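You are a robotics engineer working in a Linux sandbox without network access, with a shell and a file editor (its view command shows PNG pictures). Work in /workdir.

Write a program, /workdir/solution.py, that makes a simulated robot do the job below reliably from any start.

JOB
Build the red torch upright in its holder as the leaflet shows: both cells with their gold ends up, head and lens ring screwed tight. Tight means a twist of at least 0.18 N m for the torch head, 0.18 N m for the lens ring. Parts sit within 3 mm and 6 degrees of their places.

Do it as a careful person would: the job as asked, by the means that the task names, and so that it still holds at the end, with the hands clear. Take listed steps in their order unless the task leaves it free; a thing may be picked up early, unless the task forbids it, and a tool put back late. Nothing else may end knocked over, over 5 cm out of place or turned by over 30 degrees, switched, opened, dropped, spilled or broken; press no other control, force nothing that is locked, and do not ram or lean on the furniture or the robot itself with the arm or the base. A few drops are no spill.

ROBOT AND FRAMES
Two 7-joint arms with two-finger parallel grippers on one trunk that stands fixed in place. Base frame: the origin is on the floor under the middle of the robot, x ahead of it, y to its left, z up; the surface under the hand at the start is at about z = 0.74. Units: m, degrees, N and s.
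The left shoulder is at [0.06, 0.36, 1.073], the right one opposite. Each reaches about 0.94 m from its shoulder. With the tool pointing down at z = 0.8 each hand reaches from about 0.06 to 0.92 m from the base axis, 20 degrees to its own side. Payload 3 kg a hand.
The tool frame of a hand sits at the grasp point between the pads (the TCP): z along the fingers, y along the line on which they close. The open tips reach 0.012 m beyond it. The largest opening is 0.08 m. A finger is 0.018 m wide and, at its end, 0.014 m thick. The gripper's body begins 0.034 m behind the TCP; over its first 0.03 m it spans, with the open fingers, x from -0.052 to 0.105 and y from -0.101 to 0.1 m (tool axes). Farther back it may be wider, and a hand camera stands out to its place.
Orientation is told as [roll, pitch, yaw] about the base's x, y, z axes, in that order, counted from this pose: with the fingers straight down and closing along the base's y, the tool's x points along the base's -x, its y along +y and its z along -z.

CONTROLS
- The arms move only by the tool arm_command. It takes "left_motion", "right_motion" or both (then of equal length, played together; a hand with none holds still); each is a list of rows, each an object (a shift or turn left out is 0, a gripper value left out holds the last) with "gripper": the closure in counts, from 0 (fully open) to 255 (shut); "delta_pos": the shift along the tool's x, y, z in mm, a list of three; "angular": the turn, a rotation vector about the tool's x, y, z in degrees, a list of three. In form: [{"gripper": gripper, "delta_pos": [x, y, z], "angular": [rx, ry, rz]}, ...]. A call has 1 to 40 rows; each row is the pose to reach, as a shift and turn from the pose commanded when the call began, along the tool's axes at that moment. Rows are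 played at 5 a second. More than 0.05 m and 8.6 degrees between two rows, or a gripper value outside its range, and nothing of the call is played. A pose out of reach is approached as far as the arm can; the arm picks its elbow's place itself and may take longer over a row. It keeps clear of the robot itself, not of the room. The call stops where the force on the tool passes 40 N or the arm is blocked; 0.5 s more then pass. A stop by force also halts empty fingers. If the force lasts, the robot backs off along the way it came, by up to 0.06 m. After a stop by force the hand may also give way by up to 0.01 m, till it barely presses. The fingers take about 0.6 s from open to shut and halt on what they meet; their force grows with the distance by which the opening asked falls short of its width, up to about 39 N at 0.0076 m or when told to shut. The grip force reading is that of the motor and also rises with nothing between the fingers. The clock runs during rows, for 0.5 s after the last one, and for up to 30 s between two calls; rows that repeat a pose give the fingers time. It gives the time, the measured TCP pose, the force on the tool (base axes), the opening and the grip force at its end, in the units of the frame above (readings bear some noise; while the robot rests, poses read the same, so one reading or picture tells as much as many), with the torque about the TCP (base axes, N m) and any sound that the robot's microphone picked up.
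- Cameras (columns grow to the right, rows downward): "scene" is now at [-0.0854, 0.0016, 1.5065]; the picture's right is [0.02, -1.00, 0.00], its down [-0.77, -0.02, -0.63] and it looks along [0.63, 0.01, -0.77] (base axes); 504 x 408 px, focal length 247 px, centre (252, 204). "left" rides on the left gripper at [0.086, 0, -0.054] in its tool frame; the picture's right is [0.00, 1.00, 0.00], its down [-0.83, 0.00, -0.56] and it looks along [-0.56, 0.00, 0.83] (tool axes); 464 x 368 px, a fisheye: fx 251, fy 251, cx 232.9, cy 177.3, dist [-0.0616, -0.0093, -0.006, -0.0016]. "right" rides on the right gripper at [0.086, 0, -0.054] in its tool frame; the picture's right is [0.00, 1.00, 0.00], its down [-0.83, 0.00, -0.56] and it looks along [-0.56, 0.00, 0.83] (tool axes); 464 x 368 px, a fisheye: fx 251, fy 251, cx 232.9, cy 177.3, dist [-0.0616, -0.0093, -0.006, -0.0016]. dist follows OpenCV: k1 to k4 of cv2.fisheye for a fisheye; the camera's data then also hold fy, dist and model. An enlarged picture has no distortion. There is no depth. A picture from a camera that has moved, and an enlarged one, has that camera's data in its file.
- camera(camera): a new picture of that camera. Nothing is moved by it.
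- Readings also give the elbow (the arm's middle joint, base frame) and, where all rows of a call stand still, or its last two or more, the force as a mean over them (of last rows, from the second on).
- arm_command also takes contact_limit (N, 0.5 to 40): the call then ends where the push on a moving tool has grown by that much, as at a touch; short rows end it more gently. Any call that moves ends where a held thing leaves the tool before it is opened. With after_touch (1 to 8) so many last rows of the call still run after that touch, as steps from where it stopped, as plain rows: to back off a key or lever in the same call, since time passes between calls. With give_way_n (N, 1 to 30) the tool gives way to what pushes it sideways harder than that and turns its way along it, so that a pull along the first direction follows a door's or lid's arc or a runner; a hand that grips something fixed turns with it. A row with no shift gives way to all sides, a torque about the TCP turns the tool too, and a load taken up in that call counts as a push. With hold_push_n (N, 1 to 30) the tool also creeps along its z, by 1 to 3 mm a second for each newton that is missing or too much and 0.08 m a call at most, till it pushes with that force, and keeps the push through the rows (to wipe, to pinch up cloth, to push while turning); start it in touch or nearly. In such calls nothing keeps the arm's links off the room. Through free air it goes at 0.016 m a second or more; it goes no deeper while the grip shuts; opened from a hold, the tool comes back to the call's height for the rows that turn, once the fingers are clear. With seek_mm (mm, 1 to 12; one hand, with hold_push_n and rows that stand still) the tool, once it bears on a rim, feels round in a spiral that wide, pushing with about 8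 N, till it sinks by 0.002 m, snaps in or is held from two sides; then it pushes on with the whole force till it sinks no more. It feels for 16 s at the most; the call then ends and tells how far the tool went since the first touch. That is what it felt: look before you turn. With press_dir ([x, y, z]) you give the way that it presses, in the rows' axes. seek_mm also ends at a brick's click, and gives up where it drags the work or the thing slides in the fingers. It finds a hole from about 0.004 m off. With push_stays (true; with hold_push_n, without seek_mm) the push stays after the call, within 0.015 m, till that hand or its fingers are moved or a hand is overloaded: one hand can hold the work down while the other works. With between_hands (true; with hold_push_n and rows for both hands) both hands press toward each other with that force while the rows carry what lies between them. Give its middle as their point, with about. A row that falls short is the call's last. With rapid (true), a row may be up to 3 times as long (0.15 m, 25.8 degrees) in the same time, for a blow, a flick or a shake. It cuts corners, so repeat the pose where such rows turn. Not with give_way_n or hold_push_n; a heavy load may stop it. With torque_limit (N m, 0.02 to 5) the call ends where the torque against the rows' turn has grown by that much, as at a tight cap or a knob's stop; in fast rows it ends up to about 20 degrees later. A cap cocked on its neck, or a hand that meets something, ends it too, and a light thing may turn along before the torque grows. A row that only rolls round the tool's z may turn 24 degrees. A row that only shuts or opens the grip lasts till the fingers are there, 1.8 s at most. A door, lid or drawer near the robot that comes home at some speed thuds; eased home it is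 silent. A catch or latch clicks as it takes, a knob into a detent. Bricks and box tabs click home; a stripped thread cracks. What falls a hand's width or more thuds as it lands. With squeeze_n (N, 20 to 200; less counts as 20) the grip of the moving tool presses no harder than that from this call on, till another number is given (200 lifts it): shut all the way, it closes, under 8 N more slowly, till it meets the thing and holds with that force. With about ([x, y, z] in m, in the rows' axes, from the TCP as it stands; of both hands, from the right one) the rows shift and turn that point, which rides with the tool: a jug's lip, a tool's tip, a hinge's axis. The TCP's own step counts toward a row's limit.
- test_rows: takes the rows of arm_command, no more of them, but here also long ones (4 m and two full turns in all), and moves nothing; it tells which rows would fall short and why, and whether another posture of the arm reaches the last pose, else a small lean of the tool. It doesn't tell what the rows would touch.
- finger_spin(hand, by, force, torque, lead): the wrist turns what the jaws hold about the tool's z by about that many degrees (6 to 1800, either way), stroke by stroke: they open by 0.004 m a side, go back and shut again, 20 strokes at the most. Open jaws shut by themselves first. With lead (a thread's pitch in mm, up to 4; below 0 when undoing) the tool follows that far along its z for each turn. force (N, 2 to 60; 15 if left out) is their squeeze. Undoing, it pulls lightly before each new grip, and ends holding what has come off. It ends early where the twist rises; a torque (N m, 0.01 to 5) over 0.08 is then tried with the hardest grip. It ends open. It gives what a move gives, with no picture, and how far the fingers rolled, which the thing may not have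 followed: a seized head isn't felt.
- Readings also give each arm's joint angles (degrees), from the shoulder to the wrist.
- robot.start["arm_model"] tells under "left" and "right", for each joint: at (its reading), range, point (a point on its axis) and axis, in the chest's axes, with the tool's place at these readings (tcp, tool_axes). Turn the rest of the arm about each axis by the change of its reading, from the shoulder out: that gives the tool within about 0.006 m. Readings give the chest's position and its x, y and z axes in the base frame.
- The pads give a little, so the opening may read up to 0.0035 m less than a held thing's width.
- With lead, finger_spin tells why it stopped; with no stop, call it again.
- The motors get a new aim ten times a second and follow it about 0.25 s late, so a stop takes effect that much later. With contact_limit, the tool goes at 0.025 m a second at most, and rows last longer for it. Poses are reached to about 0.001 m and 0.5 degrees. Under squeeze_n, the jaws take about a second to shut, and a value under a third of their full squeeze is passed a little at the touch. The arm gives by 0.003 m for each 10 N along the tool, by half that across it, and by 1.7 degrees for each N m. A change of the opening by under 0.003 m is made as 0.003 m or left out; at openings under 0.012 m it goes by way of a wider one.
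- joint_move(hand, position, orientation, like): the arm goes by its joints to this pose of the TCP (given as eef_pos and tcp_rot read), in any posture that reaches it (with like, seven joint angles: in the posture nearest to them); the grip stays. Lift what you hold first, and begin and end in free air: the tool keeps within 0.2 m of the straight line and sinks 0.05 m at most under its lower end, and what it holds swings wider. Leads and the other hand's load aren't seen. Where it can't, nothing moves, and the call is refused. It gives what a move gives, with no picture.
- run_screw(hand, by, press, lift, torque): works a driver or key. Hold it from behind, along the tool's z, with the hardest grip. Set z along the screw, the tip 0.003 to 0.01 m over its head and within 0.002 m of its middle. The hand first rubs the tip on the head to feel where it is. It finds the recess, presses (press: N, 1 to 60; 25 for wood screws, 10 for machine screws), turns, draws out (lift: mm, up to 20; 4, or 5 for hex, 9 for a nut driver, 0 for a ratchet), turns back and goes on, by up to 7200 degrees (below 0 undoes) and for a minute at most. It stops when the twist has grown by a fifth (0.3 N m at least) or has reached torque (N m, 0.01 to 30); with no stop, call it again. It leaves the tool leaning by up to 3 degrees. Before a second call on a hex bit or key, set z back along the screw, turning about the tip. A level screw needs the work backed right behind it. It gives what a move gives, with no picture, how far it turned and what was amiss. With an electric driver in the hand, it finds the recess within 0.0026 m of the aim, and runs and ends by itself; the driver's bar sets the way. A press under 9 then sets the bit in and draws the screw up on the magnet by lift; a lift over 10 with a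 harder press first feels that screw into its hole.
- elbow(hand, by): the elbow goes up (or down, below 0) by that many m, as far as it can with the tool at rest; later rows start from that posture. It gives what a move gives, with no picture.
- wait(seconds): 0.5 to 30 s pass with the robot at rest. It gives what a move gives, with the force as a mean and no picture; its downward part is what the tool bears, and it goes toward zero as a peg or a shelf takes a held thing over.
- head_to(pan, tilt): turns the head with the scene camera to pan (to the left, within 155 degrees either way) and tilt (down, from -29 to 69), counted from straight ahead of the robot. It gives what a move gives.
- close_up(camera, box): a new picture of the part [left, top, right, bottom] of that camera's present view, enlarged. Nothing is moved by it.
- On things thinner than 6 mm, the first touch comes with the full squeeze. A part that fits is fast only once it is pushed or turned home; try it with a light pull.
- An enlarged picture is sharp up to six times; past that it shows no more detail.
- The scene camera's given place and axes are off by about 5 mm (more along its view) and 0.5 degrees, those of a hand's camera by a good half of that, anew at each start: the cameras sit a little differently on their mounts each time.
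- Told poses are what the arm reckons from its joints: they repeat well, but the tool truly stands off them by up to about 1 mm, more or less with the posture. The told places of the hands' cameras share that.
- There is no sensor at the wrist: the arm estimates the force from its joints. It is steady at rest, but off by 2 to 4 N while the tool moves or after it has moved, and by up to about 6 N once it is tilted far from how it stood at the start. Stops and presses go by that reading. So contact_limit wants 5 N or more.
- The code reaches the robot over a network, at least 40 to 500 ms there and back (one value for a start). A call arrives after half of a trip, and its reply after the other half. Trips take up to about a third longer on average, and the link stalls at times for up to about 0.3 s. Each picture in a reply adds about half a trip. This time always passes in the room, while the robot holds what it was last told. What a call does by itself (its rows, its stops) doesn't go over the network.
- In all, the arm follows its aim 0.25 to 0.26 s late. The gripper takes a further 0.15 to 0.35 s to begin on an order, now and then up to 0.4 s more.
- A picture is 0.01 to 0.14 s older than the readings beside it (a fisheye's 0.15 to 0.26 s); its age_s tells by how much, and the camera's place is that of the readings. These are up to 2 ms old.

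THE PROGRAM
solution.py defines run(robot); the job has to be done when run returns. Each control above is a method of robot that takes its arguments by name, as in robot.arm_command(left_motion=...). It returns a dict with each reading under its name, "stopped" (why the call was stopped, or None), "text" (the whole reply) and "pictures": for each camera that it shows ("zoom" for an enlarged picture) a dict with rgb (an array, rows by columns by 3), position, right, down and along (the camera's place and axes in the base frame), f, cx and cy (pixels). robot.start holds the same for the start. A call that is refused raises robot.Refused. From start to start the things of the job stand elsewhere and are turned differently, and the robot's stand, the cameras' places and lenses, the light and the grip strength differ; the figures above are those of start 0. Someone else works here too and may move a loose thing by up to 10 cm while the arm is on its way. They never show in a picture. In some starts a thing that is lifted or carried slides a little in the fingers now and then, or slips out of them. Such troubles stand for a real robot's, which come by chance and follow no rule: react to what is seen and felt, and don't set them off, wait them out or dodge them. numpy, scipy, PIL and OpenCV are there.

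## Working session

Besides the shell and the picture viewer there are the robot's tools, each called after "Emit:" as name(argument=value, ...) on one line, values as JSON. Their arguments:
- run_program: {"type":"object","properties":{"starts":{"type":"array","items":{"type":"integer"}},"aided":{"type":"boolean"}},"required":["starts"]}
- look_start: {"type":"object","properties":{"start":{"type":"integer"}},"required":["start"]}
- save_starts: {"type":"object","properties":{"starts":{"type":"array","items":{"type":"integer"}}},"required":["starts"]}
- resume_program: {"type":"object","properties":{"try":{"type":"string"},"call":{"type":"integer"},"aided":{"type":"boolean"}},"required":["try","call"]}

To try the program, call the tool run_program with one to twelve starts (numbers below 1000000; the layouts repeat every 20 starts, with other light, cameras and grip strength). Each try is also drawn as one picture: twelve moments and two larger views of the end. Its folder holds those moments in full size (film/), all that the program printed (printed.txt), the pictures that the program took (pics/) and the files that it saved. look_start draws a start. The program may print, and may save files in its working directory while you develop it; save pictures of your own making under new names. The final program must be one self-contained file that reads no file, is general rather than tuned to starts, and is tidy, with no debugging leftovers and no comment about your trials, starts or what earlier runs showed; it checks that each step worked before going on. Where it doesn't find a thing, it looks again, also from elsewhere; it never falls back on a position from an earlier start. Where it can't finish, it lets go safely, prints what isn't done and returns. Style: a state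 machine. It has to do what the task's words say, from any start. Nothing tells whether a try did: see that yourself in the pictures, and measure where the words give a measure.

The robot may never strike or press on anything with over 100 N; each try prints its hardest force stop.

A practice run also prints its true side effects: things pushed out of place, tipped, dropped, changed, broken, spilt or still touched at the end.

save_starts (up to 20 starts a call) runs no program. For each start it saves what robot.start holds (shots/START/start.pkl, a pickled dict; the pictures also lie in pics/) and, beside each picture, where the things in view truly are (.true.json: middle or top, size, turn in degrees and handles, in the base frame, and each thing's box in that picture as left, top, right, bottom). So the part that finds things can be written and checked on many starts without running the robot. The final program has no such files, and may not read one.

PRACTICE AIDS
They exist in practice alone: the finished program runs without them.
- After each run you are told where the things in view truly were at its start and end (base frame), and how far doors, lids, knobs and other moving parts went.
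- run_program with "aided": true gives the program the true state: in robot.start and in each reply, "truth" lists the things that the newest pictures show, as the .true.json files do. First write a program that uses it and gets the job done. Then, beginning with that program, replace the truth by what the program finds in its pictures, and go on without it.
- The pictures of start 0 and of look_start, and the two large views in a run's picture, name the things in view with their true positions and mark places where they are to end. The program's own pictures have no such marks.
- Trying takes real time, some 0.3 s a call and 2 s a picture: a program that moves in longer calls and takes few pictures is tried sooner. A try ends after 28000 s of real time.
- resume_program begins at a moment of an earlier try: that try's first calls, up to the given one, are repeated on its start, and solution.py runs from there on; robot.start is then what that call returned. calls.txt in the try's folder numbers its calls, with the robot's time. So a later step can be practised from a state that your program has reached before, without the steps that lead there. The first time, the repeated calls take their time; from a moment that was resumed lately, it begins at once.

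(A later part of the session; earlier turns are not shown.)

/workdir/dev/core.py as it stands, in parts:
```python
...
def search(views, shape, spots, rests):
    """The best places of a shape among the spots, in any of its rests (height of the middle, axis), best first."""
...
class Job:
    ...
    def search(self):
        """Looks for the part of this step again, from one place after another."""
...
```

```bash
cd /workdir; cat > dev/ev.py <<'E'
"""Notable events of a batch: python3 dev/ev.py 018"""
import sys,glob,re
for f in sorted(glob.glob(f'/workdir/runs/{sys.argv[1]}*/dbg.txt'),key=lambda f:int(re.search(r'start(\d+)',f)[1])):
    if len(sys.argv)>2 and re.search(r'start(\d+)',f)[1] not in sys.argv[2:]: continue
    print('==',f.split('/')[-2]); part=''
    for l in open(f):
        l=l.rstrip()
        m=re.search(r'PLAN->APPROACH (.*?) (left|right)',l)
        if m:
            part=m[1]; 
            if int(re.search(r'clear (-?\d+)',l)[1])<10 or 'tilt 0 ' not in l: print('  ',l[:150])
            continue
        if re.search(r'SURVEY->CAL|CALIBRATE->PLAN.*missing \[\]|APPROACH->GRASP|GRASP->CARRY|CHECK->(PLAN|FINISH)|FINISH->END|INSERT->|GIVE_UP->END|PLAN->SEARCH',l):
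            m=re.findall(r'slide \[(.*?)\] \[(.*?)\]',l)
            if any(max(abs(float(x)) for x in (a+' '+b).split())>1.2 for a,b in m) or len(m)>1 or 'INSERT->SE' in l or 'INSERT->G' in l: print('  ',part,l[:230])
            continue
        if 'finger_spin]' in l and not re.search('heard|leant|crack|cocked',l): continue
        if 'TOUCH p' in l and 'heard' not in l and 'leant' not in l: continue
        print('  ',part,re.sub(r'; the commanded pose is now the measured one| F\[.*','',l.strip())[:200])
E
python3 dev/ev.py 018
```

```text
== 018_start1
   lamp insert stock - ['lamp insert [0.712 0.132 0.75 ]'] + ['lamp insert [0.754 0.076 0.75 ]']
   lamp insert 82 139s APPROACH->PLAN  <lamp insert [0.754 0.076 0.75 ] 0.84 0.97>
   82 139s PLAN->APPROACH lamp insert left at [0.7537 0.0763 0.759 ] yaw -2 tilt -10 clear 14 spare 54
   117 293s PLAN->APPROACH mirror cup left at [0.684 0.036 0.776] yaw -87 tilt -20 clear 12 spare 100
== 018_start2
   111 287s PLAN->APPROACH mirror cup right at [ 0.432 -0.452  0.776] yaw 96 tilt 10 clear 14 spare 395
   mirror cup 115 292s APPROACH->SEARCH  share 0.11 moved 10.2
   mirror cup stock - [] + ['mirror cup [0.485 0.088 0.758]']
   mirror cup 144 316s SEARCH->PLAN  <mirror cup [ 0.422 -0.421  0.758] 0.79 0.21> <mirror cup [ 0.305 -0.076  0.758] 0.62 0.00> <mirror cup [ 0.437 -0.443  0.758] 0.62 0.19> <mirror cup [ 0.673 -0.145  0.758] 0.54
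   144 316s PLAN->APPROACH mirror cup left at [0.4855 0.0878 0.776 ] yaw -33 tilt -30 clear 18 spare 332
   mirror cup 157 340s INSERT->CHECK  slide [ 1.9  0.1 -1.2] [ 0.3 -0.4 -0.1] 0.48 z 168.2
   lens ring 173 369s INSERT->SCREW  slide [ 0.8  0.  -0.6] [-1.3 -0.  -0. ] 0.75 z 184.9
== 018_start4
   mirror cup 125 322s INSERT->CHECK  slide [-3.6 -0.5  1.1] [-0.5  0.1  0. ] 0.45 z 164.3
== 018_start5
   head 106 195s INSERT->SCREW  slide [ 1.7 -0.  -0.5] [-0.4  0.1  0. ] 0.69 z 140.8
   111 295s PLAN->APPROACH mirror cup right at [ 0.48  -0.5    0.776] yaw -48 tilt -10 clear 9 spare 353
   mirror cup 115 302s APPROACH->SEARCH  share 0.07 moved 17.4
   mirror cup stock - [] + ['mirror cup [ 0.556 -0.089  0.758]']
   mirror cup 129 315s SEARCH->PLAN  <mirror cup [ 0.481 -0.483  0.758] 0.92 0.24> <mirror cup [ 0.427 -0.465  0.758] 0.68 0.00> <mirror cup [ 0.412 -0.461  0.758] 0.63 0.01> <mirror cup [ 0.752 -0.198  0.758] 0.61
   129 315s PLAN->APPROACH mirror cup right at [ 0.5558 -0.0887  0.776 ] yaw 29 tilt -20 clear 10 spare 262
   mirror cup 142 339s INSERT->CHECK  slide [-8.3 -0.1  8.3] [-2.5  0.1  1. ] 0.58 z 167.6
== 018_start6
   cell [54 107s arm_command] stopped in row 6 (left hand): the held thing left the tool p[0.6096, 0.1621, 0.8514]
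   cell 55 108s CARRY->SEARCH
   cell 75 128s SEARCH->PLAN  <cell [0.621 0.182 0.765] 0.30 0.21>
   cell stock - ['cell [0.796 0.292 0.765]'] + ['cell [0.814 0.355 0.765]']
   cell 80 135s APPROACH->PLAN  <cell [0.814 0.355 0.765] 0.87 0.97>
   cell 116 176s SEARCH->GIVE_UP  <cell [0.624 0.181 0.765] 0.31 0.16>
== 018_start7
    25 76s CALIBRATE->GIVE_UP l [0. 0. 0.] None r [0. 0. 0.] None missing []
== 018_start8
   head [102 214s arm_command] stopped in row 5 (left hand): the held thing left the tool p[0.6087, -0.0535, 0.8949]
   head 103 216s CARRY->SEARCH
   head 131 253s SEARCH->GIVE_UP  <head [ 0.542 -0.142  0.765] 0.54 0.16> <head [ 0.54  -0.151  0.765] 0.61 0.11> <head [ 0.54  -0.154  0.765] 0.37 0.08> <head [ 0.545 -0.156  0.765] 0.31 0.07> <head [ 0.538 
== 018_start9
   cell [54 117s arm_command] stopped in row 5 (right hand): the held thing left the tool p[0.4874, -0.0652, 0.8631]
   cell 55 119s CARRY->SEARCH
   75 146s PLAN->APPROACH cell right at [0.556 0.016 0.783] yaw 57 tilt 10 clear 20 spare 121
   cell 111 198s SEARCH->GIVE_UP
== 018_start10
   cell [71 130s arm_command] stopped in row 7 (left hand): the held thing left the tool p[0.5604, 0.0767, 0.8674]
   cell 72 131s CARRY->SEARCH
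   cell 92 154s SEARCH->GIVE_UP  <cell [0.555 0.143 0.765] 0.38 0.15>
== 018_start11
   113 306s PLAN->APPROACH mirror cup left at [0.764 0.004 0.776] yaw -87 tilt -20 clear 12 spare 16
== 018_start12
   129 275s PLAN->APPROACH lens ring left at [0.728 0.048 0.756] yaw -15 tilt 10 clear 0 spare 2
   lens ring [134 285s arm_command] the left forearm leant on something, up to 20 N p[0.7322, 0.0482, 0.7628]
   lens ring [135 286s arm_command] the left forearm leant on something, up to 22 N p[0.7325, 0.0486, 0.7637]
   lens ring [136 287s wait] the left forearm leant on something, up to 21 N p[0.7325, 0.0486, 0.7637]
   lens ring [138 291s arm_command] the left forearm leant on something, up to 21 N p[0.6322, 0.0296, 0.9783]
   lens ring 141 295s INSERT->SCREW  slide [ 0.8  0.  -0.5] [-1.3 -0.  -0.2] 0.85 z 183.9
== 018_start13
   29 57s PLAN->APPROACH barrel left at [0.796 0.068 0.862] yaw -22 tilt -10 clear 99 spare 25
   barrel 54 100s INSERT->GIVE_UP  slide [-0.2 -0.2  0.5] [-0.2  0.2  0. ] 0.76 slide [ 0.6  0.4 -0. ] [-0.4 -0.1  0.1] 0.62 slide [ 0.4  0.1 -0.2] [-0.1 -0.1  0. ] 0.64 slide [ 0.2  0.  -0. ] [-0.2 -0.   0. ] 0.61
```

```bash
cd /workdir && wc -l src/*.py && cat src/a_model.py src/b_vision.py
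```

```text
  292 src/a_model.py
  319 src/b_vision.py
  164 src/c_arm.py
  128 src/d_room.py
  457 src/e_job.py
 1360 total
"""Builds the red torch upright in its holder, as a state machine.

Lengths are in metres and angles in degrees, in the robot's base frame, unless a name says otherwise.
"""
import re
from dataclasses import dataclass, field
from enum import Enum, auto
from functools import lru_cache

import cv2
import numpy as np
from scipy.spatial.transform import Rotation

MM = 0.001
AHEAD, LEFT, UP = np.eye(3)
TABLE_Z = 0.74


# ---------------------------------------------------------------------------------------------
# Geometry
# ---------------------------------------------------------------------------------------------

def unit(v):
    return v / (np.linalg.norm(v, axis=-1, keepdims=True) + 1e-12)


def turn(rotvec):
    """Rotation matrix of a rotation vector in radians."""
    return cv2.Rodrigues(np.asarray(rotvec, float))[0]


def about_z(degrees):
    return turn(np.radians(degrees) * UP)


def wrap(angle, period=360.0):
    return (angle + period / 2) % period - period / 2


def bearing(v):
    return np.degrees(np.arctan2(v[1], v[0]))


def score(item):
    """The key of pairs that begin with a rating."""
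    return item[0]


@dataclass
class Pose:
    """A rigid frame. For a part: the middle of its underside, with z along its axis."""
    at: np.ndarray
    axes: np.ndarray = field(default_factory=lambda: np.eye(3))

    @property
    def axis(self):
        return self.axes[:, 2]

    def __call__(self, points):
        return np.asarray(points) @ self.axes.T + self.at

    def __mul__(self, other):
        return Pose(self(other.at), self.axes @ other.axes)

    def inverse(self):
        return Pose(-self.at @ self.axes, self.axes.T)

    def along(self, height):
        return self.at + height * self.axis


def least_squares(residuals, x, scale, sigma, steps=3):
    """Robust Gauss-Newton fit; sigma is the spread of a prior that draws x toward zero."""
    x = np.array(x, float)
    for _ in range(steps):
        r = residuals(x)
        jacobian = np.array([(residuals(x + 1e-6 * e) - r) / 1e-6 for e in np.eye(len(x))]).T
        weighted = jacobian / ((1 + (r / scale) ** 2) ** 2 * scale ** 2)[:, None]
        x -= np.linalg.solve(weighted.T @ jacobian + np.diag(sigma ** -2.0), weighted.T @ r + x / sigma ** 2)
    return x


# ---------------------------------------------------------------------------------------------
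# The things of the job
# ---------------------------------------------------------------------------------------------

TABLE, RED, GOLD, BLUE, BLACK, LIGHT, MIRROR = range(7)
NOTHING = -1


class Shape:
    """A turned part. Its profile lists (radius mm, height mm, colour up to the next point)."""

    def __init__(self, name, profile, surround=5 * MM, dim_within=2 * MM):
        self.name = name
        self.surround = surround        # how far out from its outline the table shows
        self.dim_within = dim_within    # edges within this radius are too faint to be of use
        self.points = np.array([p[:2] for p in profile], float) * MM
        self.colours = np.array([p[2] for p in profile[:-1]])
        self.radius, self.height = self.points.max(axis=0)

    def hull(self):
        """Points on the outside, for outlines and clearances."""
        a = np.linspace(0, 2 * np.pi, 16, endpoint=False)
        return np.vstack([np.c_[r * np.cos(a), r * np.sin(a), 0 * a + z] for r, z in self.points])

    def cast(self, origins, rays):
        """Distance and colour of what each ray meets first, in the part's own frame."""
        (r0, z0), (r1, z1) = self.points[:-1].T, self.points[1:].T
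        o, d = np.broadcast_arrays(origins, rays)
        oz, dz = o[:, 2:], d[:, 2:]
        oo, od, dd = ((u[:, :2] * v[:, :2]).sum(1)[:, None] for u, v in ((o, o), (o, d), (d, d)))
        flat = np.abs(z1 - z0) < 1e-6
        slope = (r1 - r0) / np.where(flat, 1, z1 - z0)
        base, gain = r0 + slope * (oz - z0), slope * dz
        a, b, c = dd - gain ** 2, od - base * gain, oo - base ** 2
        with np.errstate(all='ignore'):
            t = (z0 - oz) / dz
            r = np.sqrt(oo + 2 * od * t + dd * t * t)
            best = np.where(flat & ((r - r0) * (r - r1) <= 0), t, np.inf)
            for sign in (-1, 1):
                t = (-b + sign * np.sqrt(b * b - a * c)) / a
                z = oz + t * dz
                best = np.where(~flat & ((z - z0) * (z - z1) <= 0) & (t < best), t, best)
        distance = best.min(1)
        return distance, np.where(np.isfinite(distance), self.colours[best.argmin(1)], NOTHING)

    @lru_cache(maxsize=None)
    def template(self, slant):
        """Surface points, their colours and surrounding points, seen from +x at that angle to the axis."""
        s, c = np.sin(np.radians(slant)), np.cos(np.radians(slant))
        toward, across, side = np.array([s, 0, c]), np.array([c, 0, -s]), np.array([0.0, 1, 0])
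        step = self.radius / 14
        half = np.hypot(self.radius, self.height / 2) + self.surround + 2 * step
        u, v = np.meshgrid(*[np.arange(-int(half / step), int(half / step) + 1) * step] * 2)
        plane = self.height / 2 * UP + u.reshape(-1, 1) * across + v.reshape(-1, 1) * side
        distance, colour = self.cast(plane + toward, -toward)
        outside = (colour == NOTHING).reshape(u.shape).astype(np.uint8)
        away = cv2.distanceTransform(outside, cv2.DIST_L2, 5).ravel() * step
        pick = np.random.default_rng(0).permutation
        on = pick(np.flatnonzero((colour != NOTHING) & (colour != MIRROR)))[:110]
        around = pick(np.flatnonzero(np.abs(away - self.surround) < step * 0.7))[:40]
        return plane[on] + toward * (1 - distance[on, None]), colour[on], plane[around]

    def edges(self, eye):
        """The colour borders and outlines that show from eye."""
        points, tangents = [], []
        for r, z in self.points[self.points[:, 0] > self.dim_within]:
            a = np.linspace(0, 2 * np.pi, int(r * 3600), endpoint=False)
            points.append(np.c_[r * np.cos(a), r * np.sin(a), np.full(len(a), z)])
            tangents.append(np.c_[-np.sin(a), np.cos(a), 0 * a])
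        for (r0, z0), (r1, z1) in zip(self.points[:-1], self.points[1:]):
            if abs(z1 - z0) < 3 * MM:
                continue
            cosine = (r0 + (r1 - r0) / (z1 - z0) * (eye[2] - z0)) / (np.hypot(*eye[:2]) + 1e-9)
            for sign in (-1, 1) if abs(cosine) < 1 else ():
                a = np.arctan2(eye[1], eye[0]) + sign * np.arccos(cosine)
                ends = [[r * np.cos(a), r * np.sin(a), z] for r, z in ((r0, z0), (r1, z1))]
                line, tangent = along_line(*ends, 2 * MM)
                points.append(line)
                tangents.append(tangent)
        points, tangents = np.vstack(points), np.vstack(tangents)
        normals = unit(np.cross(points - eye, tangents))
        reach = np.linalg.norm(points - eye, axis=1)
        near = [self.cast(eye, unit(points + s * 0.03 * MM * normals - eye)) for s in (-1, 1)]
        wide = [self.cast(eye, unit(points + s * 0.4 * MM * normals - eye))[1] for s in (-1, 1)]
        slack = 1.5 * MM / np.maximum(np.linalg.norm(np.cross(unit(points - eye), tangents), axis=1), 0.1)
        keep = (np.abs(np.minimum(near[0][0], near[1][0]) - reach) < slack) & (near[0][1] != near[1][1])
        keep &= (near[0][1] == wide[0]) & (near[1][1] == wide[1])
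        sides = np.c_[wide[0], wide[1]]
        sides[sides == MIRROR] = NOTHING
        keep &= sides.max(1) != NOTHING
        return Edges(points, tangents, sides)[keep]


@dataclass
class Edges:
    """Points on edges; sides holds the colours before and after each, along (line of sight x tangent)."""
    points: np.ndarray
    tangents: np.ndarray
    sides: np.ndarray

    def __getitem__(self, which):
        return Edges(self.points[which], self.tangents[which], self.sides[which])

    def __add__(self, other):
        return Edges(*(np.vstack(pair) for pair in zip(vars(self).values(), vars(other).values())))


class Barrel(Shape):
    """A turned part on a hexagonal foot. Two flats of the foot face along x."""

    def edges(self, eye):
        turned = super().edges(eye)
        turned = turned[(turned.points[:, 2] > 27 * MM) | (turned.sides.min(1) != NOTHING)]
        flats = [about_z(a)[:, 0] for a in range(0, 360, 60)]
        low, high = 1 * MM * UP, 25 * MM * UP
        lines = []
        for flat, following in zip(flats, flats[1:] + flats[:1]):
            facing = eye @ flat > FOOT_APOTHEM
            first, last = (FOOT_APOTHEM / np.cos(np.pi / 6) * about_z(a) @ flat for a in (-30, 30))
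            for start, end, other in ((first + low, last + low, eye[2] < 0), (first + high, last + high, eye[2] > 0),
                                      (last + low, last + high, eye @ following > FOOT_APOTHEM)):
                if facing != other:
                    lines.append(along_line(start, end, 1 * MM))
        points, tangents = (np.vstack(part) for part in zip(*lines))
        outward = (np.cross(points - eye, tangents) * (points - (low + high) / 2)).sum(1) > 0
        foot = Edges(points, tangents, np.where(outward[:, None], [BLACK, NOTHING], [NOTHING, BLACK]))
        return turned + foot[~np.isin(self.cast(eye, unit(points - eye))[1], (RED, LIGHT))]


def along_line(start, end, spacing):
    """Evenly spaced points between two ends, and the line's direction at each."""
    start, end = np.array(start, float), np.array(end, float)
    count = max(1, int(np.linalg.norm(end - start) / spacing))
    share = np.arange(1, count + 1)[:, None] / (count + 1)
    return start + share * (end - start), np.tile(unit(end - start), (count, 1))


FOOT_APOTHEM = 17.5 * MM
BARREL = Barrel('barrel', [(0, 0, BLACK), (18.3, 0, BLACK), (18.3, 26, BLACK), (16.4, 26, RED), (16.4, 126, RED),
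                           (15.9, 126, MIRROR), (15.9, 135.3, LIGHT), (15.2, 136, LIGHT), (14.3, 136, LIGHT),
                           (13.6, 135.3, BLACK), (13.6, 28, BLACK), (0, 28, None)])
CELL = Shape('cell', [(0, 0, LIGHT), (10.5, 0, BLUE), (12.9, 0, BLUE), (13, 34, GOLD), (13, 47.5, GOLD),
                      (12, 48.5, GOLD), (10.5, 48.7, LIGHT), (3, 48.7, LIGHT), (3, 50, LIGHT), (0, 50, None)])
LAMP = Shape('lamp insert', [(0, 0, GOLD), (12, 0, GOLD), (13, 1, GOLD), (13, 7, GOLD), (15.3, 7, GOLD),
                             (15.3, 16.3, GOLD), (14.5, 17, GOLD), (9, 17, LIGHT), (9, 18, LIGHT), (2.5, 18, MIRROR),
                             (2.5, 20, MIRROR), (0, 20, None)])
HEAD = Shape('head', [(13, 20, RED), (16.5, 20, RED), (16.5, 0, RED), (19.2, 0, RED), (19.2, 20, RED), (25, 33, RED),
                      (25, 44, RED), (24, 44, MIRROR), (24, 50.3, LIGHT), (23.3, 51, LIGHT), (22.2, 51, LIGHT),
                      (21.4, 50.2, RED), (21.4, 33, RED), (13, 22, RED), (13, 20, None)])
CUP = Shape('mirror cup', [(5.5, 0, LIGHT), (9, 0, MIRROR), (20.7, 19, MIRROR), (20.7, 28, MIRROR), (23.5, 28, MIRROR),
                           (23.5, 36, LIGHT), (21, 36, LIGHT), (19.5, 19, LIGHT), (5.5, 1, LIGHT), (5.5, 0, None)],
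            dim_within=6 * MM)
RING = Shape('lens ring', [(24.7, 0, BLACK), (27.6, 0, BLACK), (27.6, 18, BLACK), (21, 18, BLACK), (21, 15, BLACK),
                           (24.7, 15, BLACK), (24.7, 0, None)], dim_within=25 * MM)
HOLDER = Shape('holder', [(42, 0, BLUE), (42, 10, BLUE), (26.5, 10, LIGHT), (26.5, 34, LIGHT), (18.8, 34, MIRROR),
                          (18.8, 10, MIRROR), (0, 10, None)], surround=30 * MM)


@dataclass(eq=False)
class Thing:
    shape: Shape
    pose: Pose

    @property
    def middle(self):
        return self.pose.along(self.shape.height / 2)

    @property
    def hull(self):
        return self.pose(self.shape.hull())

    def overlaps(self, other):
        def core(thing):
            half = max(thing.shape.height / 2 - thing.shape.radius, 0)
            return (thing.middle + np.linspace(-half, half, 7)[:, None] * thing.pose.axis)[:, :2]

        apart = np.linalg.norm(core(self)[:, None] - core(other), axis=-1).min()
        return apart < 0.7 * (self.shape.radius + other.shape.radius)


@dataclass
class Step:
    """One step of the leaflet. Heights in the torch are those of the part's underside, above the table."""
    shape: Shape
    grip: float                 # the grasp point's height on the part
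    width: float                # the opening that holds it
    mouth: float                # where it meets what has been built so far
    seat: float                 # where it comes to rest
    thread: float = 0.0         # how far screwing takes it on from there
    shows_from: float = -1.0    # the height on the part from which it stays in sight

    @property
    def home(self):
        return self.seat - self.thread

    @property
    def sunk(self):
        """Whether it goes into the mouth, where the fingers can't follow."""
        return not self.thread and self.shape is not BARREL


STEPS = [Step(BARREL, grip=0.122, width=0.0325, mouth=0.034, seat=0.010, shows_from=0.1),
         Step(CELL, grip=0.043, width=0.0255, mouth=0.146, seat=0.038),
         Step(CELL, grip=0.043, width=0.0255, mouth=0.146, seat=0.088),
         Step(LAMP, grip=0.019, width=0.030, mouth=0.146, seat=0.139, shows_from=0.006),
         Step(HEAD, grip=0.041, width=0.0495, mouth=0.159, seat=0.1405, thread=0.0045, shows_from=0.03),
         Step(CUP, grip=0.036, width=0.0467, mouth=0.187, seat=0.159, shows_from=0.03),
         Step(RING, grip=0.016, width=0.0552, mouth=0.195, seat=0.1845, thread=0.0045)]
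PITCH_MM = 1.5
TIGHT_TWIST = 0.3


# ---------------------------------------------------------------------------------------------
# Seeing
# ---------------------------------------------------------------------------------------------

TABLE_TINT = np.array([0.88, 1.0, 0.86])
CELL_SIZE = 4 * MM
GRID = np.stack(np.meshgrid(np.arange(0.2, 1.1, CELL_SIZE), np.arange(-0.7, 0.85, CELL_SIZE), [TABLE_Z],
                            indexing='ij'), axis=-1)[:, :, 0]
WORK_AREA = GRID[25:190, 50:310].reshape(-1, 3)


def ramp(x, zero, one):
    return np.clip((x - zero) / (one - zero), 0, 1)


def colour_shares(image):
    """How well each pixel of a balanced image fits each of the named colours, from 0 to 1."""
    logs = np.log(image + 0.08)
    a, b, value = logs[..., 0] - logs[..., 1], logs[..., 2] - logs[..., 1], image.max(axis=-1)
    table = ramp(np.hypot(a + 0.12, b + 0.14), 0.13, 0.07) * ramp(value, 0.4, 0.55) * ramp(value, 1.55, 1.35)
    red = ramp(a, 0.15, 0.5) * ramp(b, -0.5, -0.3)
    gold = ramp(b, -0.25, -0.5) * ramp(a, -0.15, -0.05) * ramp(a, 0.5, 0.35)
    blue = ramp(b - a, 0.12, 0.3)
    black = ramp(value, 0.55, 0.38) * (1 - blue)
    light = np.maximum(ramp(a, -0.1, -0.04) * ramp(value, 0.6, 0.9), ramp(value, 1.2, 1.4)) * (1 - red) * (1 - gold)
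    return np.dstack([table, red, gold, blue, black, light]).astype(np.float32)


def edge_cues(image):
    """For each of the named colours, a measure that rises across an edge into that colour."""
< truncated lines 332-334 >
...x(axis=-1) + 0.05)
    return cues


class View:
    """A picture with its camera. mount is the camera's shift and turn from where the robot says it is."""

    def __init__(self, picture, mount=np.zeros(6)):
        u, _, vt = np.linalg.svd(np.c_[picture['right'], picture['down'], picture['along']])
        self.told = Pose(np.array(picture['position'], float), u @ vt)
        self.focal = np.array([picture['f'], picture.get('fy') or picture['f']])
        self.middle = np.array([picture['cx'], picture['cy']]) - 0.5
        self.lens = picture['dist'] if picture.get('model') == 'fisheye' else None
        self.image = cv2.GaussianBlur(picture['rgb'].astype(np.float32), (0, 0), 0.8)
        self.size = np.array(self.image.shape[1::-1])
        self.hidden = np.zeros(self.image.shape[:2], np.uint8)
        self.remount(mount)

    def remount(self, mount):
        self.camera = self.told * Pose(mount[:3], turn(mount[3:]))
        self.eye = self.camera.at

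    def balance(self, table_colour):
        self.image *= (TABLE_TINT / table_colour).astype(np.float32)
        self.shares = colour_shares(self.image)

    def table_colour(self):
        pixels = self.project(GRID[50:140, 100:260].reshape(-1, 3))
        return np.median(self.sample(self.image, pixels[self.shows(pixels)]), axis=0)

    def bare_table(self):
        """Mask of the open table."""
        _, labels, stats, _ = cv2.connectedComponentsWithStats((self.shares[..., TABLE] > 0.5).astype(np.uint8))
        return (labels > 0) & (stats[labels, cv2.CC_STAT_AREA] > 1500)

    def blue_cast(self):
        """How much bluer than usual the table shows at each pixel, and the mask of where it shows."""
        table = cv2.erode((self.shares[..., TABLE] > 0.5).astype(np.float32), np.ones((3, 3)))
        cast = np.log(self.image + 0.08) @ np.float32([-0.4, -0.6, 1])
        usual = cv2.GaussianBlur(cast * table, (0, 0), 20) / (cv2.GaussianBlur(table, (0, 0), 20) + 1e-6)
        return np.clip(cast - usual, -0.05, 0.05), table

    def project(self, points):
        d = (points - self.eye) @ self.camera.axes
        if self.lens is None:
            return self.middle + self.focal * d[..., :2] / np.maximum(d[..., 2:], MM)
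        r = np.linalg.norm(d[..., :2], axis=-1, keepdims=True) + 1e-12
        angle = np.minimum(np.arctan2(r, d[..., 2:]), 1.3)
        angle = angle * np.polyval([*self.lens[::-1], 1], angle ** 2)
        return self.middle + self.focal * angle * d[..., :2] / r

    def sample(self, layer, pixels):
        column, row = np.moveaxis(np.clip(np.rint(pixels), 0, self.size - 1).astype(int), -1, 0)
        return layer[row, column]

    def shows(self, pixels):
        inside = ((pixels > 1) & (pixels < self.size - 2)).all(axis=-1)
        if self.lens is not None:
            inside &= np.linalg.norm(pixels - self.middle, axis=-1) < 0.92 * self.focal[0]
        return inside & (self.sample(self.hidden, pixels) == 0)

    def outline(self, points, grow=0):
        """Mask of the pixels that the convex hull of the points covers."""
        mask = np.zeros_like(self.hidden)
        hull = cv2.convexHull(np.clip(np.rint(self.project(points)), -5000, 5000).astype(np.int32))
        cv2.fillConvexPoly(mask, hull, 1)
        return cv2.polylines(mask, [hull], True, 1, 2 * grow + 1)

    def lacks(self, thing):
        """Whether the picture shows bare table where the thing was."""
        rays = unit(thing.middle + box(*[(-1, 1)] * 3, 0.34) * thing.shape.radius - self.eye)
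        colours = thing.shape.cast(thing.pose.inverse()(self.eye), rays @ thing.pose.axes)[1]
        pixels = self.project(self.eye + rays[(colours != NOTHING) & (colours != MIRROR)])
        pixels = pixels[self.shows(pixels)]
        return len(pixels) > 20 and self.sample(self.shares, pixels)[:, TABLE].mean() > 0.75

    def match(self, shape, middles, axes, on_table=True):
        """How well the shape fits the picture at each middle and axis (0 to 1), and how much of it is in view."""
        toward = unit(self.eye - middles)
        cosine = (toward * axes).sum(1)
        slants = (np.rint(np.degrees(np.arccos(np.clip(cosine, -1, 1))) / 6) * 6).astype(int)
        first = unit(toward - cosine[:, None] * axes + 1e-9)
        frames = np.stack([first, np.cross(axes, first), axes], axis=1)
        fit, seen = np.zeros((2, len(middles)))
        for slant in np.unique(slants):
            which = slants == slant
            on, colours, around = shape.template(slant)
            pixels = self.project((np.vstack([on, around]) - shape.height / 2 * UP) @ frames[which]
                                  + middles[which, None])
            shown = self.shows(pixels)
            shares = self.sample(self.shares, pixels) * shown[..., None]
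            body, rim = np.arange(len(on)), np.arange(len(on), pixels.shape[1])
            parts = [(body[colours == c], c) for c in np.unique(colours)]
            weights = np.array([shown[:, points].sum(1) for points, _ in parts])
            means = np.array([shares[:, points, c].sum(1) for points, c in parts]) / np.maximum(weights, 1)
            inside = np.exp((np.sqrt(weights) * np.log(0.03 + means)).sum(0) / np.maximum(np.sqrt(weights).sum(0), 1))
            clear = (shares[:, rim, TABLE].sum(1) + 1) / (shown[:, rim].sum(1) + 2)
            fit[which], seen[which] = inside * (clear if on_table else 1), shown.mean(1)
        return fit, seen


def match(views, shape, middles, axes):
    """The fit of a shape over all views that show most of it; 0 where none does."""
    fits, seen = np.moveaxis([view.match(shape, middles, axes) for view in views], 1, 0)
    weights = ramp(seen, 0.5, 0.9)
    mean = (fits * weights).sum(0) / np.maximum(weights.sum(0), 1)
    return (mean + (fits * weights).max(0)) / 2


def search(views, shape, spots, rests):
    """The best places of a shape among the spots, in any of its rests (height of the middle, axis), best first."""
    found = []
    for height, axis in rests:
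        middles = spots + height * UP
        busy = np.zeros(len(spots), bool)
        for view in views:
            wall = middles + 0.8 * shape.radius * unit((view.eye - middles) * [1, 1, 0])
            for pixels in (view.project(middles), view.project(wall)):
                busy |= view.shows(pixels) & (view.sample(view.shares, pixels)[:, TABLE] < 0.5)
        middles = middles[busy]
        fits = match(views, shape, middles, np.tile(axis, (len(middles), 1)))
        while len(fits) and fits.max() > 0.15:
            best = fits.argmax()
            found.append((fits[best], Pose(middles[best] - shape.height / 2 * axis, frame_along(axis))))
            fits[np.linalg.norm(middles - middles[best], axis=1) < 25 * MM] = 0
    return sorted(found, key=score, reverse=True)


def frame_along(axis):
    """Axes with z along the axis and y level."""
    tilt = np.arccos(np.clip(axis[2], -1, 1))
    return about_z(bearing(axis) if abs(axis[2]) < 1 else 0) @ turn([0, tilt, 0])


def likeness(sides, rise):
    """How well the rise of the cues across each edge point suits the colours that belong at its sides."""
    known, rows = sides != NOTHING, np.arange(len(sides))
    return sum(known[:, i] * ramp(sign * rise[:, rows, sides[:, i]], 0.05, 0.4)
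               for i, sign in enumerate((-1, 1))) / known.sum(1)


def best_shifts(view, edges, pose, shifts, count=1):
    """The shifted poses, well apart, at which the edges find the most of the right contrast; with that contrast."""
    points = pose(edges.points)
    across = 0.8 * MM * unit(np.cross(points - view.eye, edges.tangents @ pose.axes.T))
    before, after = (view.project(points + s * across + shifts[:, None]) for s in (-1, 1))
    cues = edge_cues(view.image)
    contrast = (likeness(edges.sides, view.sample(cues, after) - view.sample(cues, before)) * view.shows(after)).mean(1)
    best = []
    for _ in range(count):
        shift = shifts[contrast.argmax()]
        best.append((contrast.max(), Pose(pose.at + shift, pose.axes)))
        contrast[np.linalg.norm(shifts - shift, axis=1) < 3.5 * MM] = 0
    return best


def plane(first, second, reach, spacing=MM):
    """A square lattice of shifts along two directions."""
    steps = np.arange(-round(reach / spacing), round(reach / spacing) + 1) * spacing
    return (steps[:, None, None] * first + steps[:, None] * second).reshape(-1, 3)


def find_edges(view, edges, pose, reach):
    """Looks up to reach pixels across each edge point; gives the pixels, the normals and which were found."""
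    points, tangents = pose(edges.points), edges.tangents @ pose.axes.T
    pixels = view.project(points)
    normals = unit(view.project(points + 0.1 * MM * unit(np.cross(points - view.eye, tangents))) - pixels)
    offsets = np.arange(-np.ceil(reach) - 3, np.ceil(reach) + 3.1, 0.5)
    line = (pixels + offsets[:, None, None] * normals).astype(np.float32)
    colours = cv2.remap(view.image, line[..., 0], line[..., 1], cv2.INTER_LINEAR, borderMode=cv2.BORDER_REPLICATE)
    cues = edge_cues(colours)
    likely = likeness(edges.sides, cues[10:] - cues[:-10])
    slope = np.linalg.norm(colours[6:-2] - colours[2:-6], axis=-1)
    before, here, after = slope[:-2], slope[1:-1], slope[2:]
    offsets = offsets[5:-5]
    merit = (here >= before) & (here > after) & (here > 0.06) & (likely > 0.3)
    merit = merit * likely * np.sqrt(here) * np.exp(-0.5 * (offsets[:, None] / reach) ** 2)
    best = merit.argmax(0), np.arange(len(points))
    bend = np.minimum(before[best] - 2 * here[best] + after[best], -1e-6)
    offset = offsets[best[0]] + 0.5 * np.clip(0.5 * (before[best] - after[best]) / bend, -1, 1)
    return pixels + offset[:, None] * normals, normals, (merit[best] > 0) & view.shows(pixels)


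def fit_pose(view, edges_from, pose, frame, sigma, reaches=(1.5, 0.8, 0.5)):
    """Moves a pose onto the edges in the picture, by shifts and turns in frame with the given spreads.

    Gives the share of its edge points in view that then lie on an edge, and the new pose.
    """
    start = frame.inverse() * pose
    per_mm = view.focal[0] * MM / np.linalg.norm(pose.at - view.eye)

    def moved(x):
        return frame * Pose(x[:3], turn(x[3:])) * start

    def misses(x):
        return ((view.project(moved(x)(edges.points)) - pixels) * normals).sum(1)[found]

    x = np.zeros(6)
    for reach in reaches:
        edges = edges_from(moved(x).inverse()(view.eye))
        pixels, normals, found = find_edges(view, edges, moved(x), max(reach * per_mm, 2))
        x = least_squares(misses, x, max(0.4 * reach * per_mm, 1), sigma)
    in_view = view.shows(view.project(moved(x)(edges.points))).sum()
    return (np.abs(misses(x)) < max(0.5 * per_mm, 1.2)).sum() / max(in_view, 50), moved(x)


def fit_on_table(view, shape, pose, reach):
    """Fits a part that stands on the table within reach of the pose."""
    sigma = np.array([3 * MM, 3 * MM, 0.01 * MM, 1e-4, 1e-4, 0.2 if shape is BARREL else 1e-4])
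    edges = shape.edges(pose.inverse()(view.eye))
    starts = [start for _, start in best_shifts(view, edges, pose, plane(AHEAD, LEFT, reach), 2)]
    if shape is BARREL:
        starts = [starts[0] * Pose(np.zeros(3), about_z(a)) for a in range(0, 60, 10)]
    return max((fit_pose(view, shape.edges, start, start, sigma) for start in starts), key=score)


def fit_in_hand(view, shape, held):
    """Fits a part between the pads, where it can slide in their plane; the pose is in the tool's frame."""
    tool, pose = view.tool, view.tool * held
    sigma = np.array([4 * MM, 0.7 * MM, 4 * MM, 0.005, 0.1, 0.01])
    shifts = plane(tool.axes[:, 0], tool.axis, 12 * MM)
    _, slid = best_shifts(view, shape.edges(pose.inverse()(view.eye)), pose, shifts)[0]
    share, pose = max((fit_pose(view, shape.edges, start, tool, sigma) for start in (pose, slid)), key=score)
    return share, tool.inverse() * pose


def fit_in_torch(view, step, pose):
    """Fits a part that is near its place in the torch, by those of its edges that lie above the mouth."""
    def edges_from(eye):
        edges = step.shape.edges(eye)
        return edges[edges.points[:, 2] > step.shows_from]

    top = Pose(pose.along(step.shape.height))
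    sigma = np.array([2 * MM, 2 * MM, 3 * MM, 0.03, 0.03, 1e-4])
    edges = edges_from(pose.inverse()(view.eye))
    starts = [best_shifts(view, edges, Pose(pose.at + rise * UP), plane(AHEAD, LEFT, 4 * MM))[0]
              for rise in np.arange(0, 13 * MM, 2 * MM)]
    return max((fit_pose(view, edges_from, start, top, sigma) for start in (pose, max(starts, key=score)[1])),
               key=score)


def holder_edges(eye):
    """The top faces of the holder's six walls and its two bolts. Two of the walls face along x."""
    inner, top, lip, outer, half = 17.8 * MM, 34 * MM, 32 * MM, 26.1 * MM, 11.6 * MM
    wall = [([outer, -half, top], [outer, half, top]), ([inner, 0.577 * inner, lip], [inner, -0.577 * inner, lip]),
            ([outer, half, top], [21 * MM, half, top]), ([21 * MM, -half, top], [outer, -half, top])]
    lines = [along_line(about_z(a) @ start, about_z(a) @ end, 1.5 * MM) for a in range(0, 360, 60)
             for start, end in wall]
    a = np.linspace(0, 2 * np.pi, 20, endpoint=False)
    for y in (-57 * MM, 57 * MM):
        lines.append((np.c_[4.6 * MM * np.cos(a), y + 4.6 * MM * np.sin(a), 0 * a + 6 * MM],
                      np.c_[-np.sin(a), np.cos(a), 0 * a]))
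    points, tangents = (np.vstack(part) for part in zip(*lines))
    return Edges(points, tangents, np.tile([LIGHT, NOTHING], (len(points), 1)))


def calibrate(views, guess):
    """The camera's mount and the holder's pose from several views of the holder, and how well they agree."""
    edges, sightings, yaws = holder_edges(None), [], np.arange(-90, 90, 6)
    for view in views:
        _, pose = max((best_shifts(view, edges, Pose(guess.at, about_z(yaw)), plane(AHEAD, LEFT, 14 * MM))[0]
                       for yaw in yaws), key=score)
        sigma = np.array([5 * MM] * 3 + [0.01, 0.01, 0.1])
        share, pose = fit_pose(view, holder_edges, pose, pose, sigma)
        if share > 0.45:
            sightings.append((view, *find_edges(view, edges, pose, 2.5)))
            guess, yaws = Pose(np.r_[pose.at[:2], TABLE_Z], about_z(bearing(pose.axes[:, 0]))), [bearing(pose.axes[:, 0])]
    if len(sightings) < 3:
        return None

    def holder(x):
        return guess * Pose(x[6:9], turn(x[9] * UP))

    def misses(x):
        result = []
        for view, pixels, normals, found in sightings:
            view.remount(x[:6])
            result.append(((view.project(holder(x)(edges.points)) - pixels) * normals).sum(1)[found])
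        return np.concatenate(result)

    x = np.zeros(10)
    sigma = np.array([2 * MM] * 3 + [0.004] * 3 + [0.02, 0.02, 0.1 * MM, 0.1])
    for scale in (60, 15, 5, 2, 1):
        x = least_squares(misses, x, scale, sigma)
    return x[:6], holder(x), np.median(np.abs(misses(x)))
```

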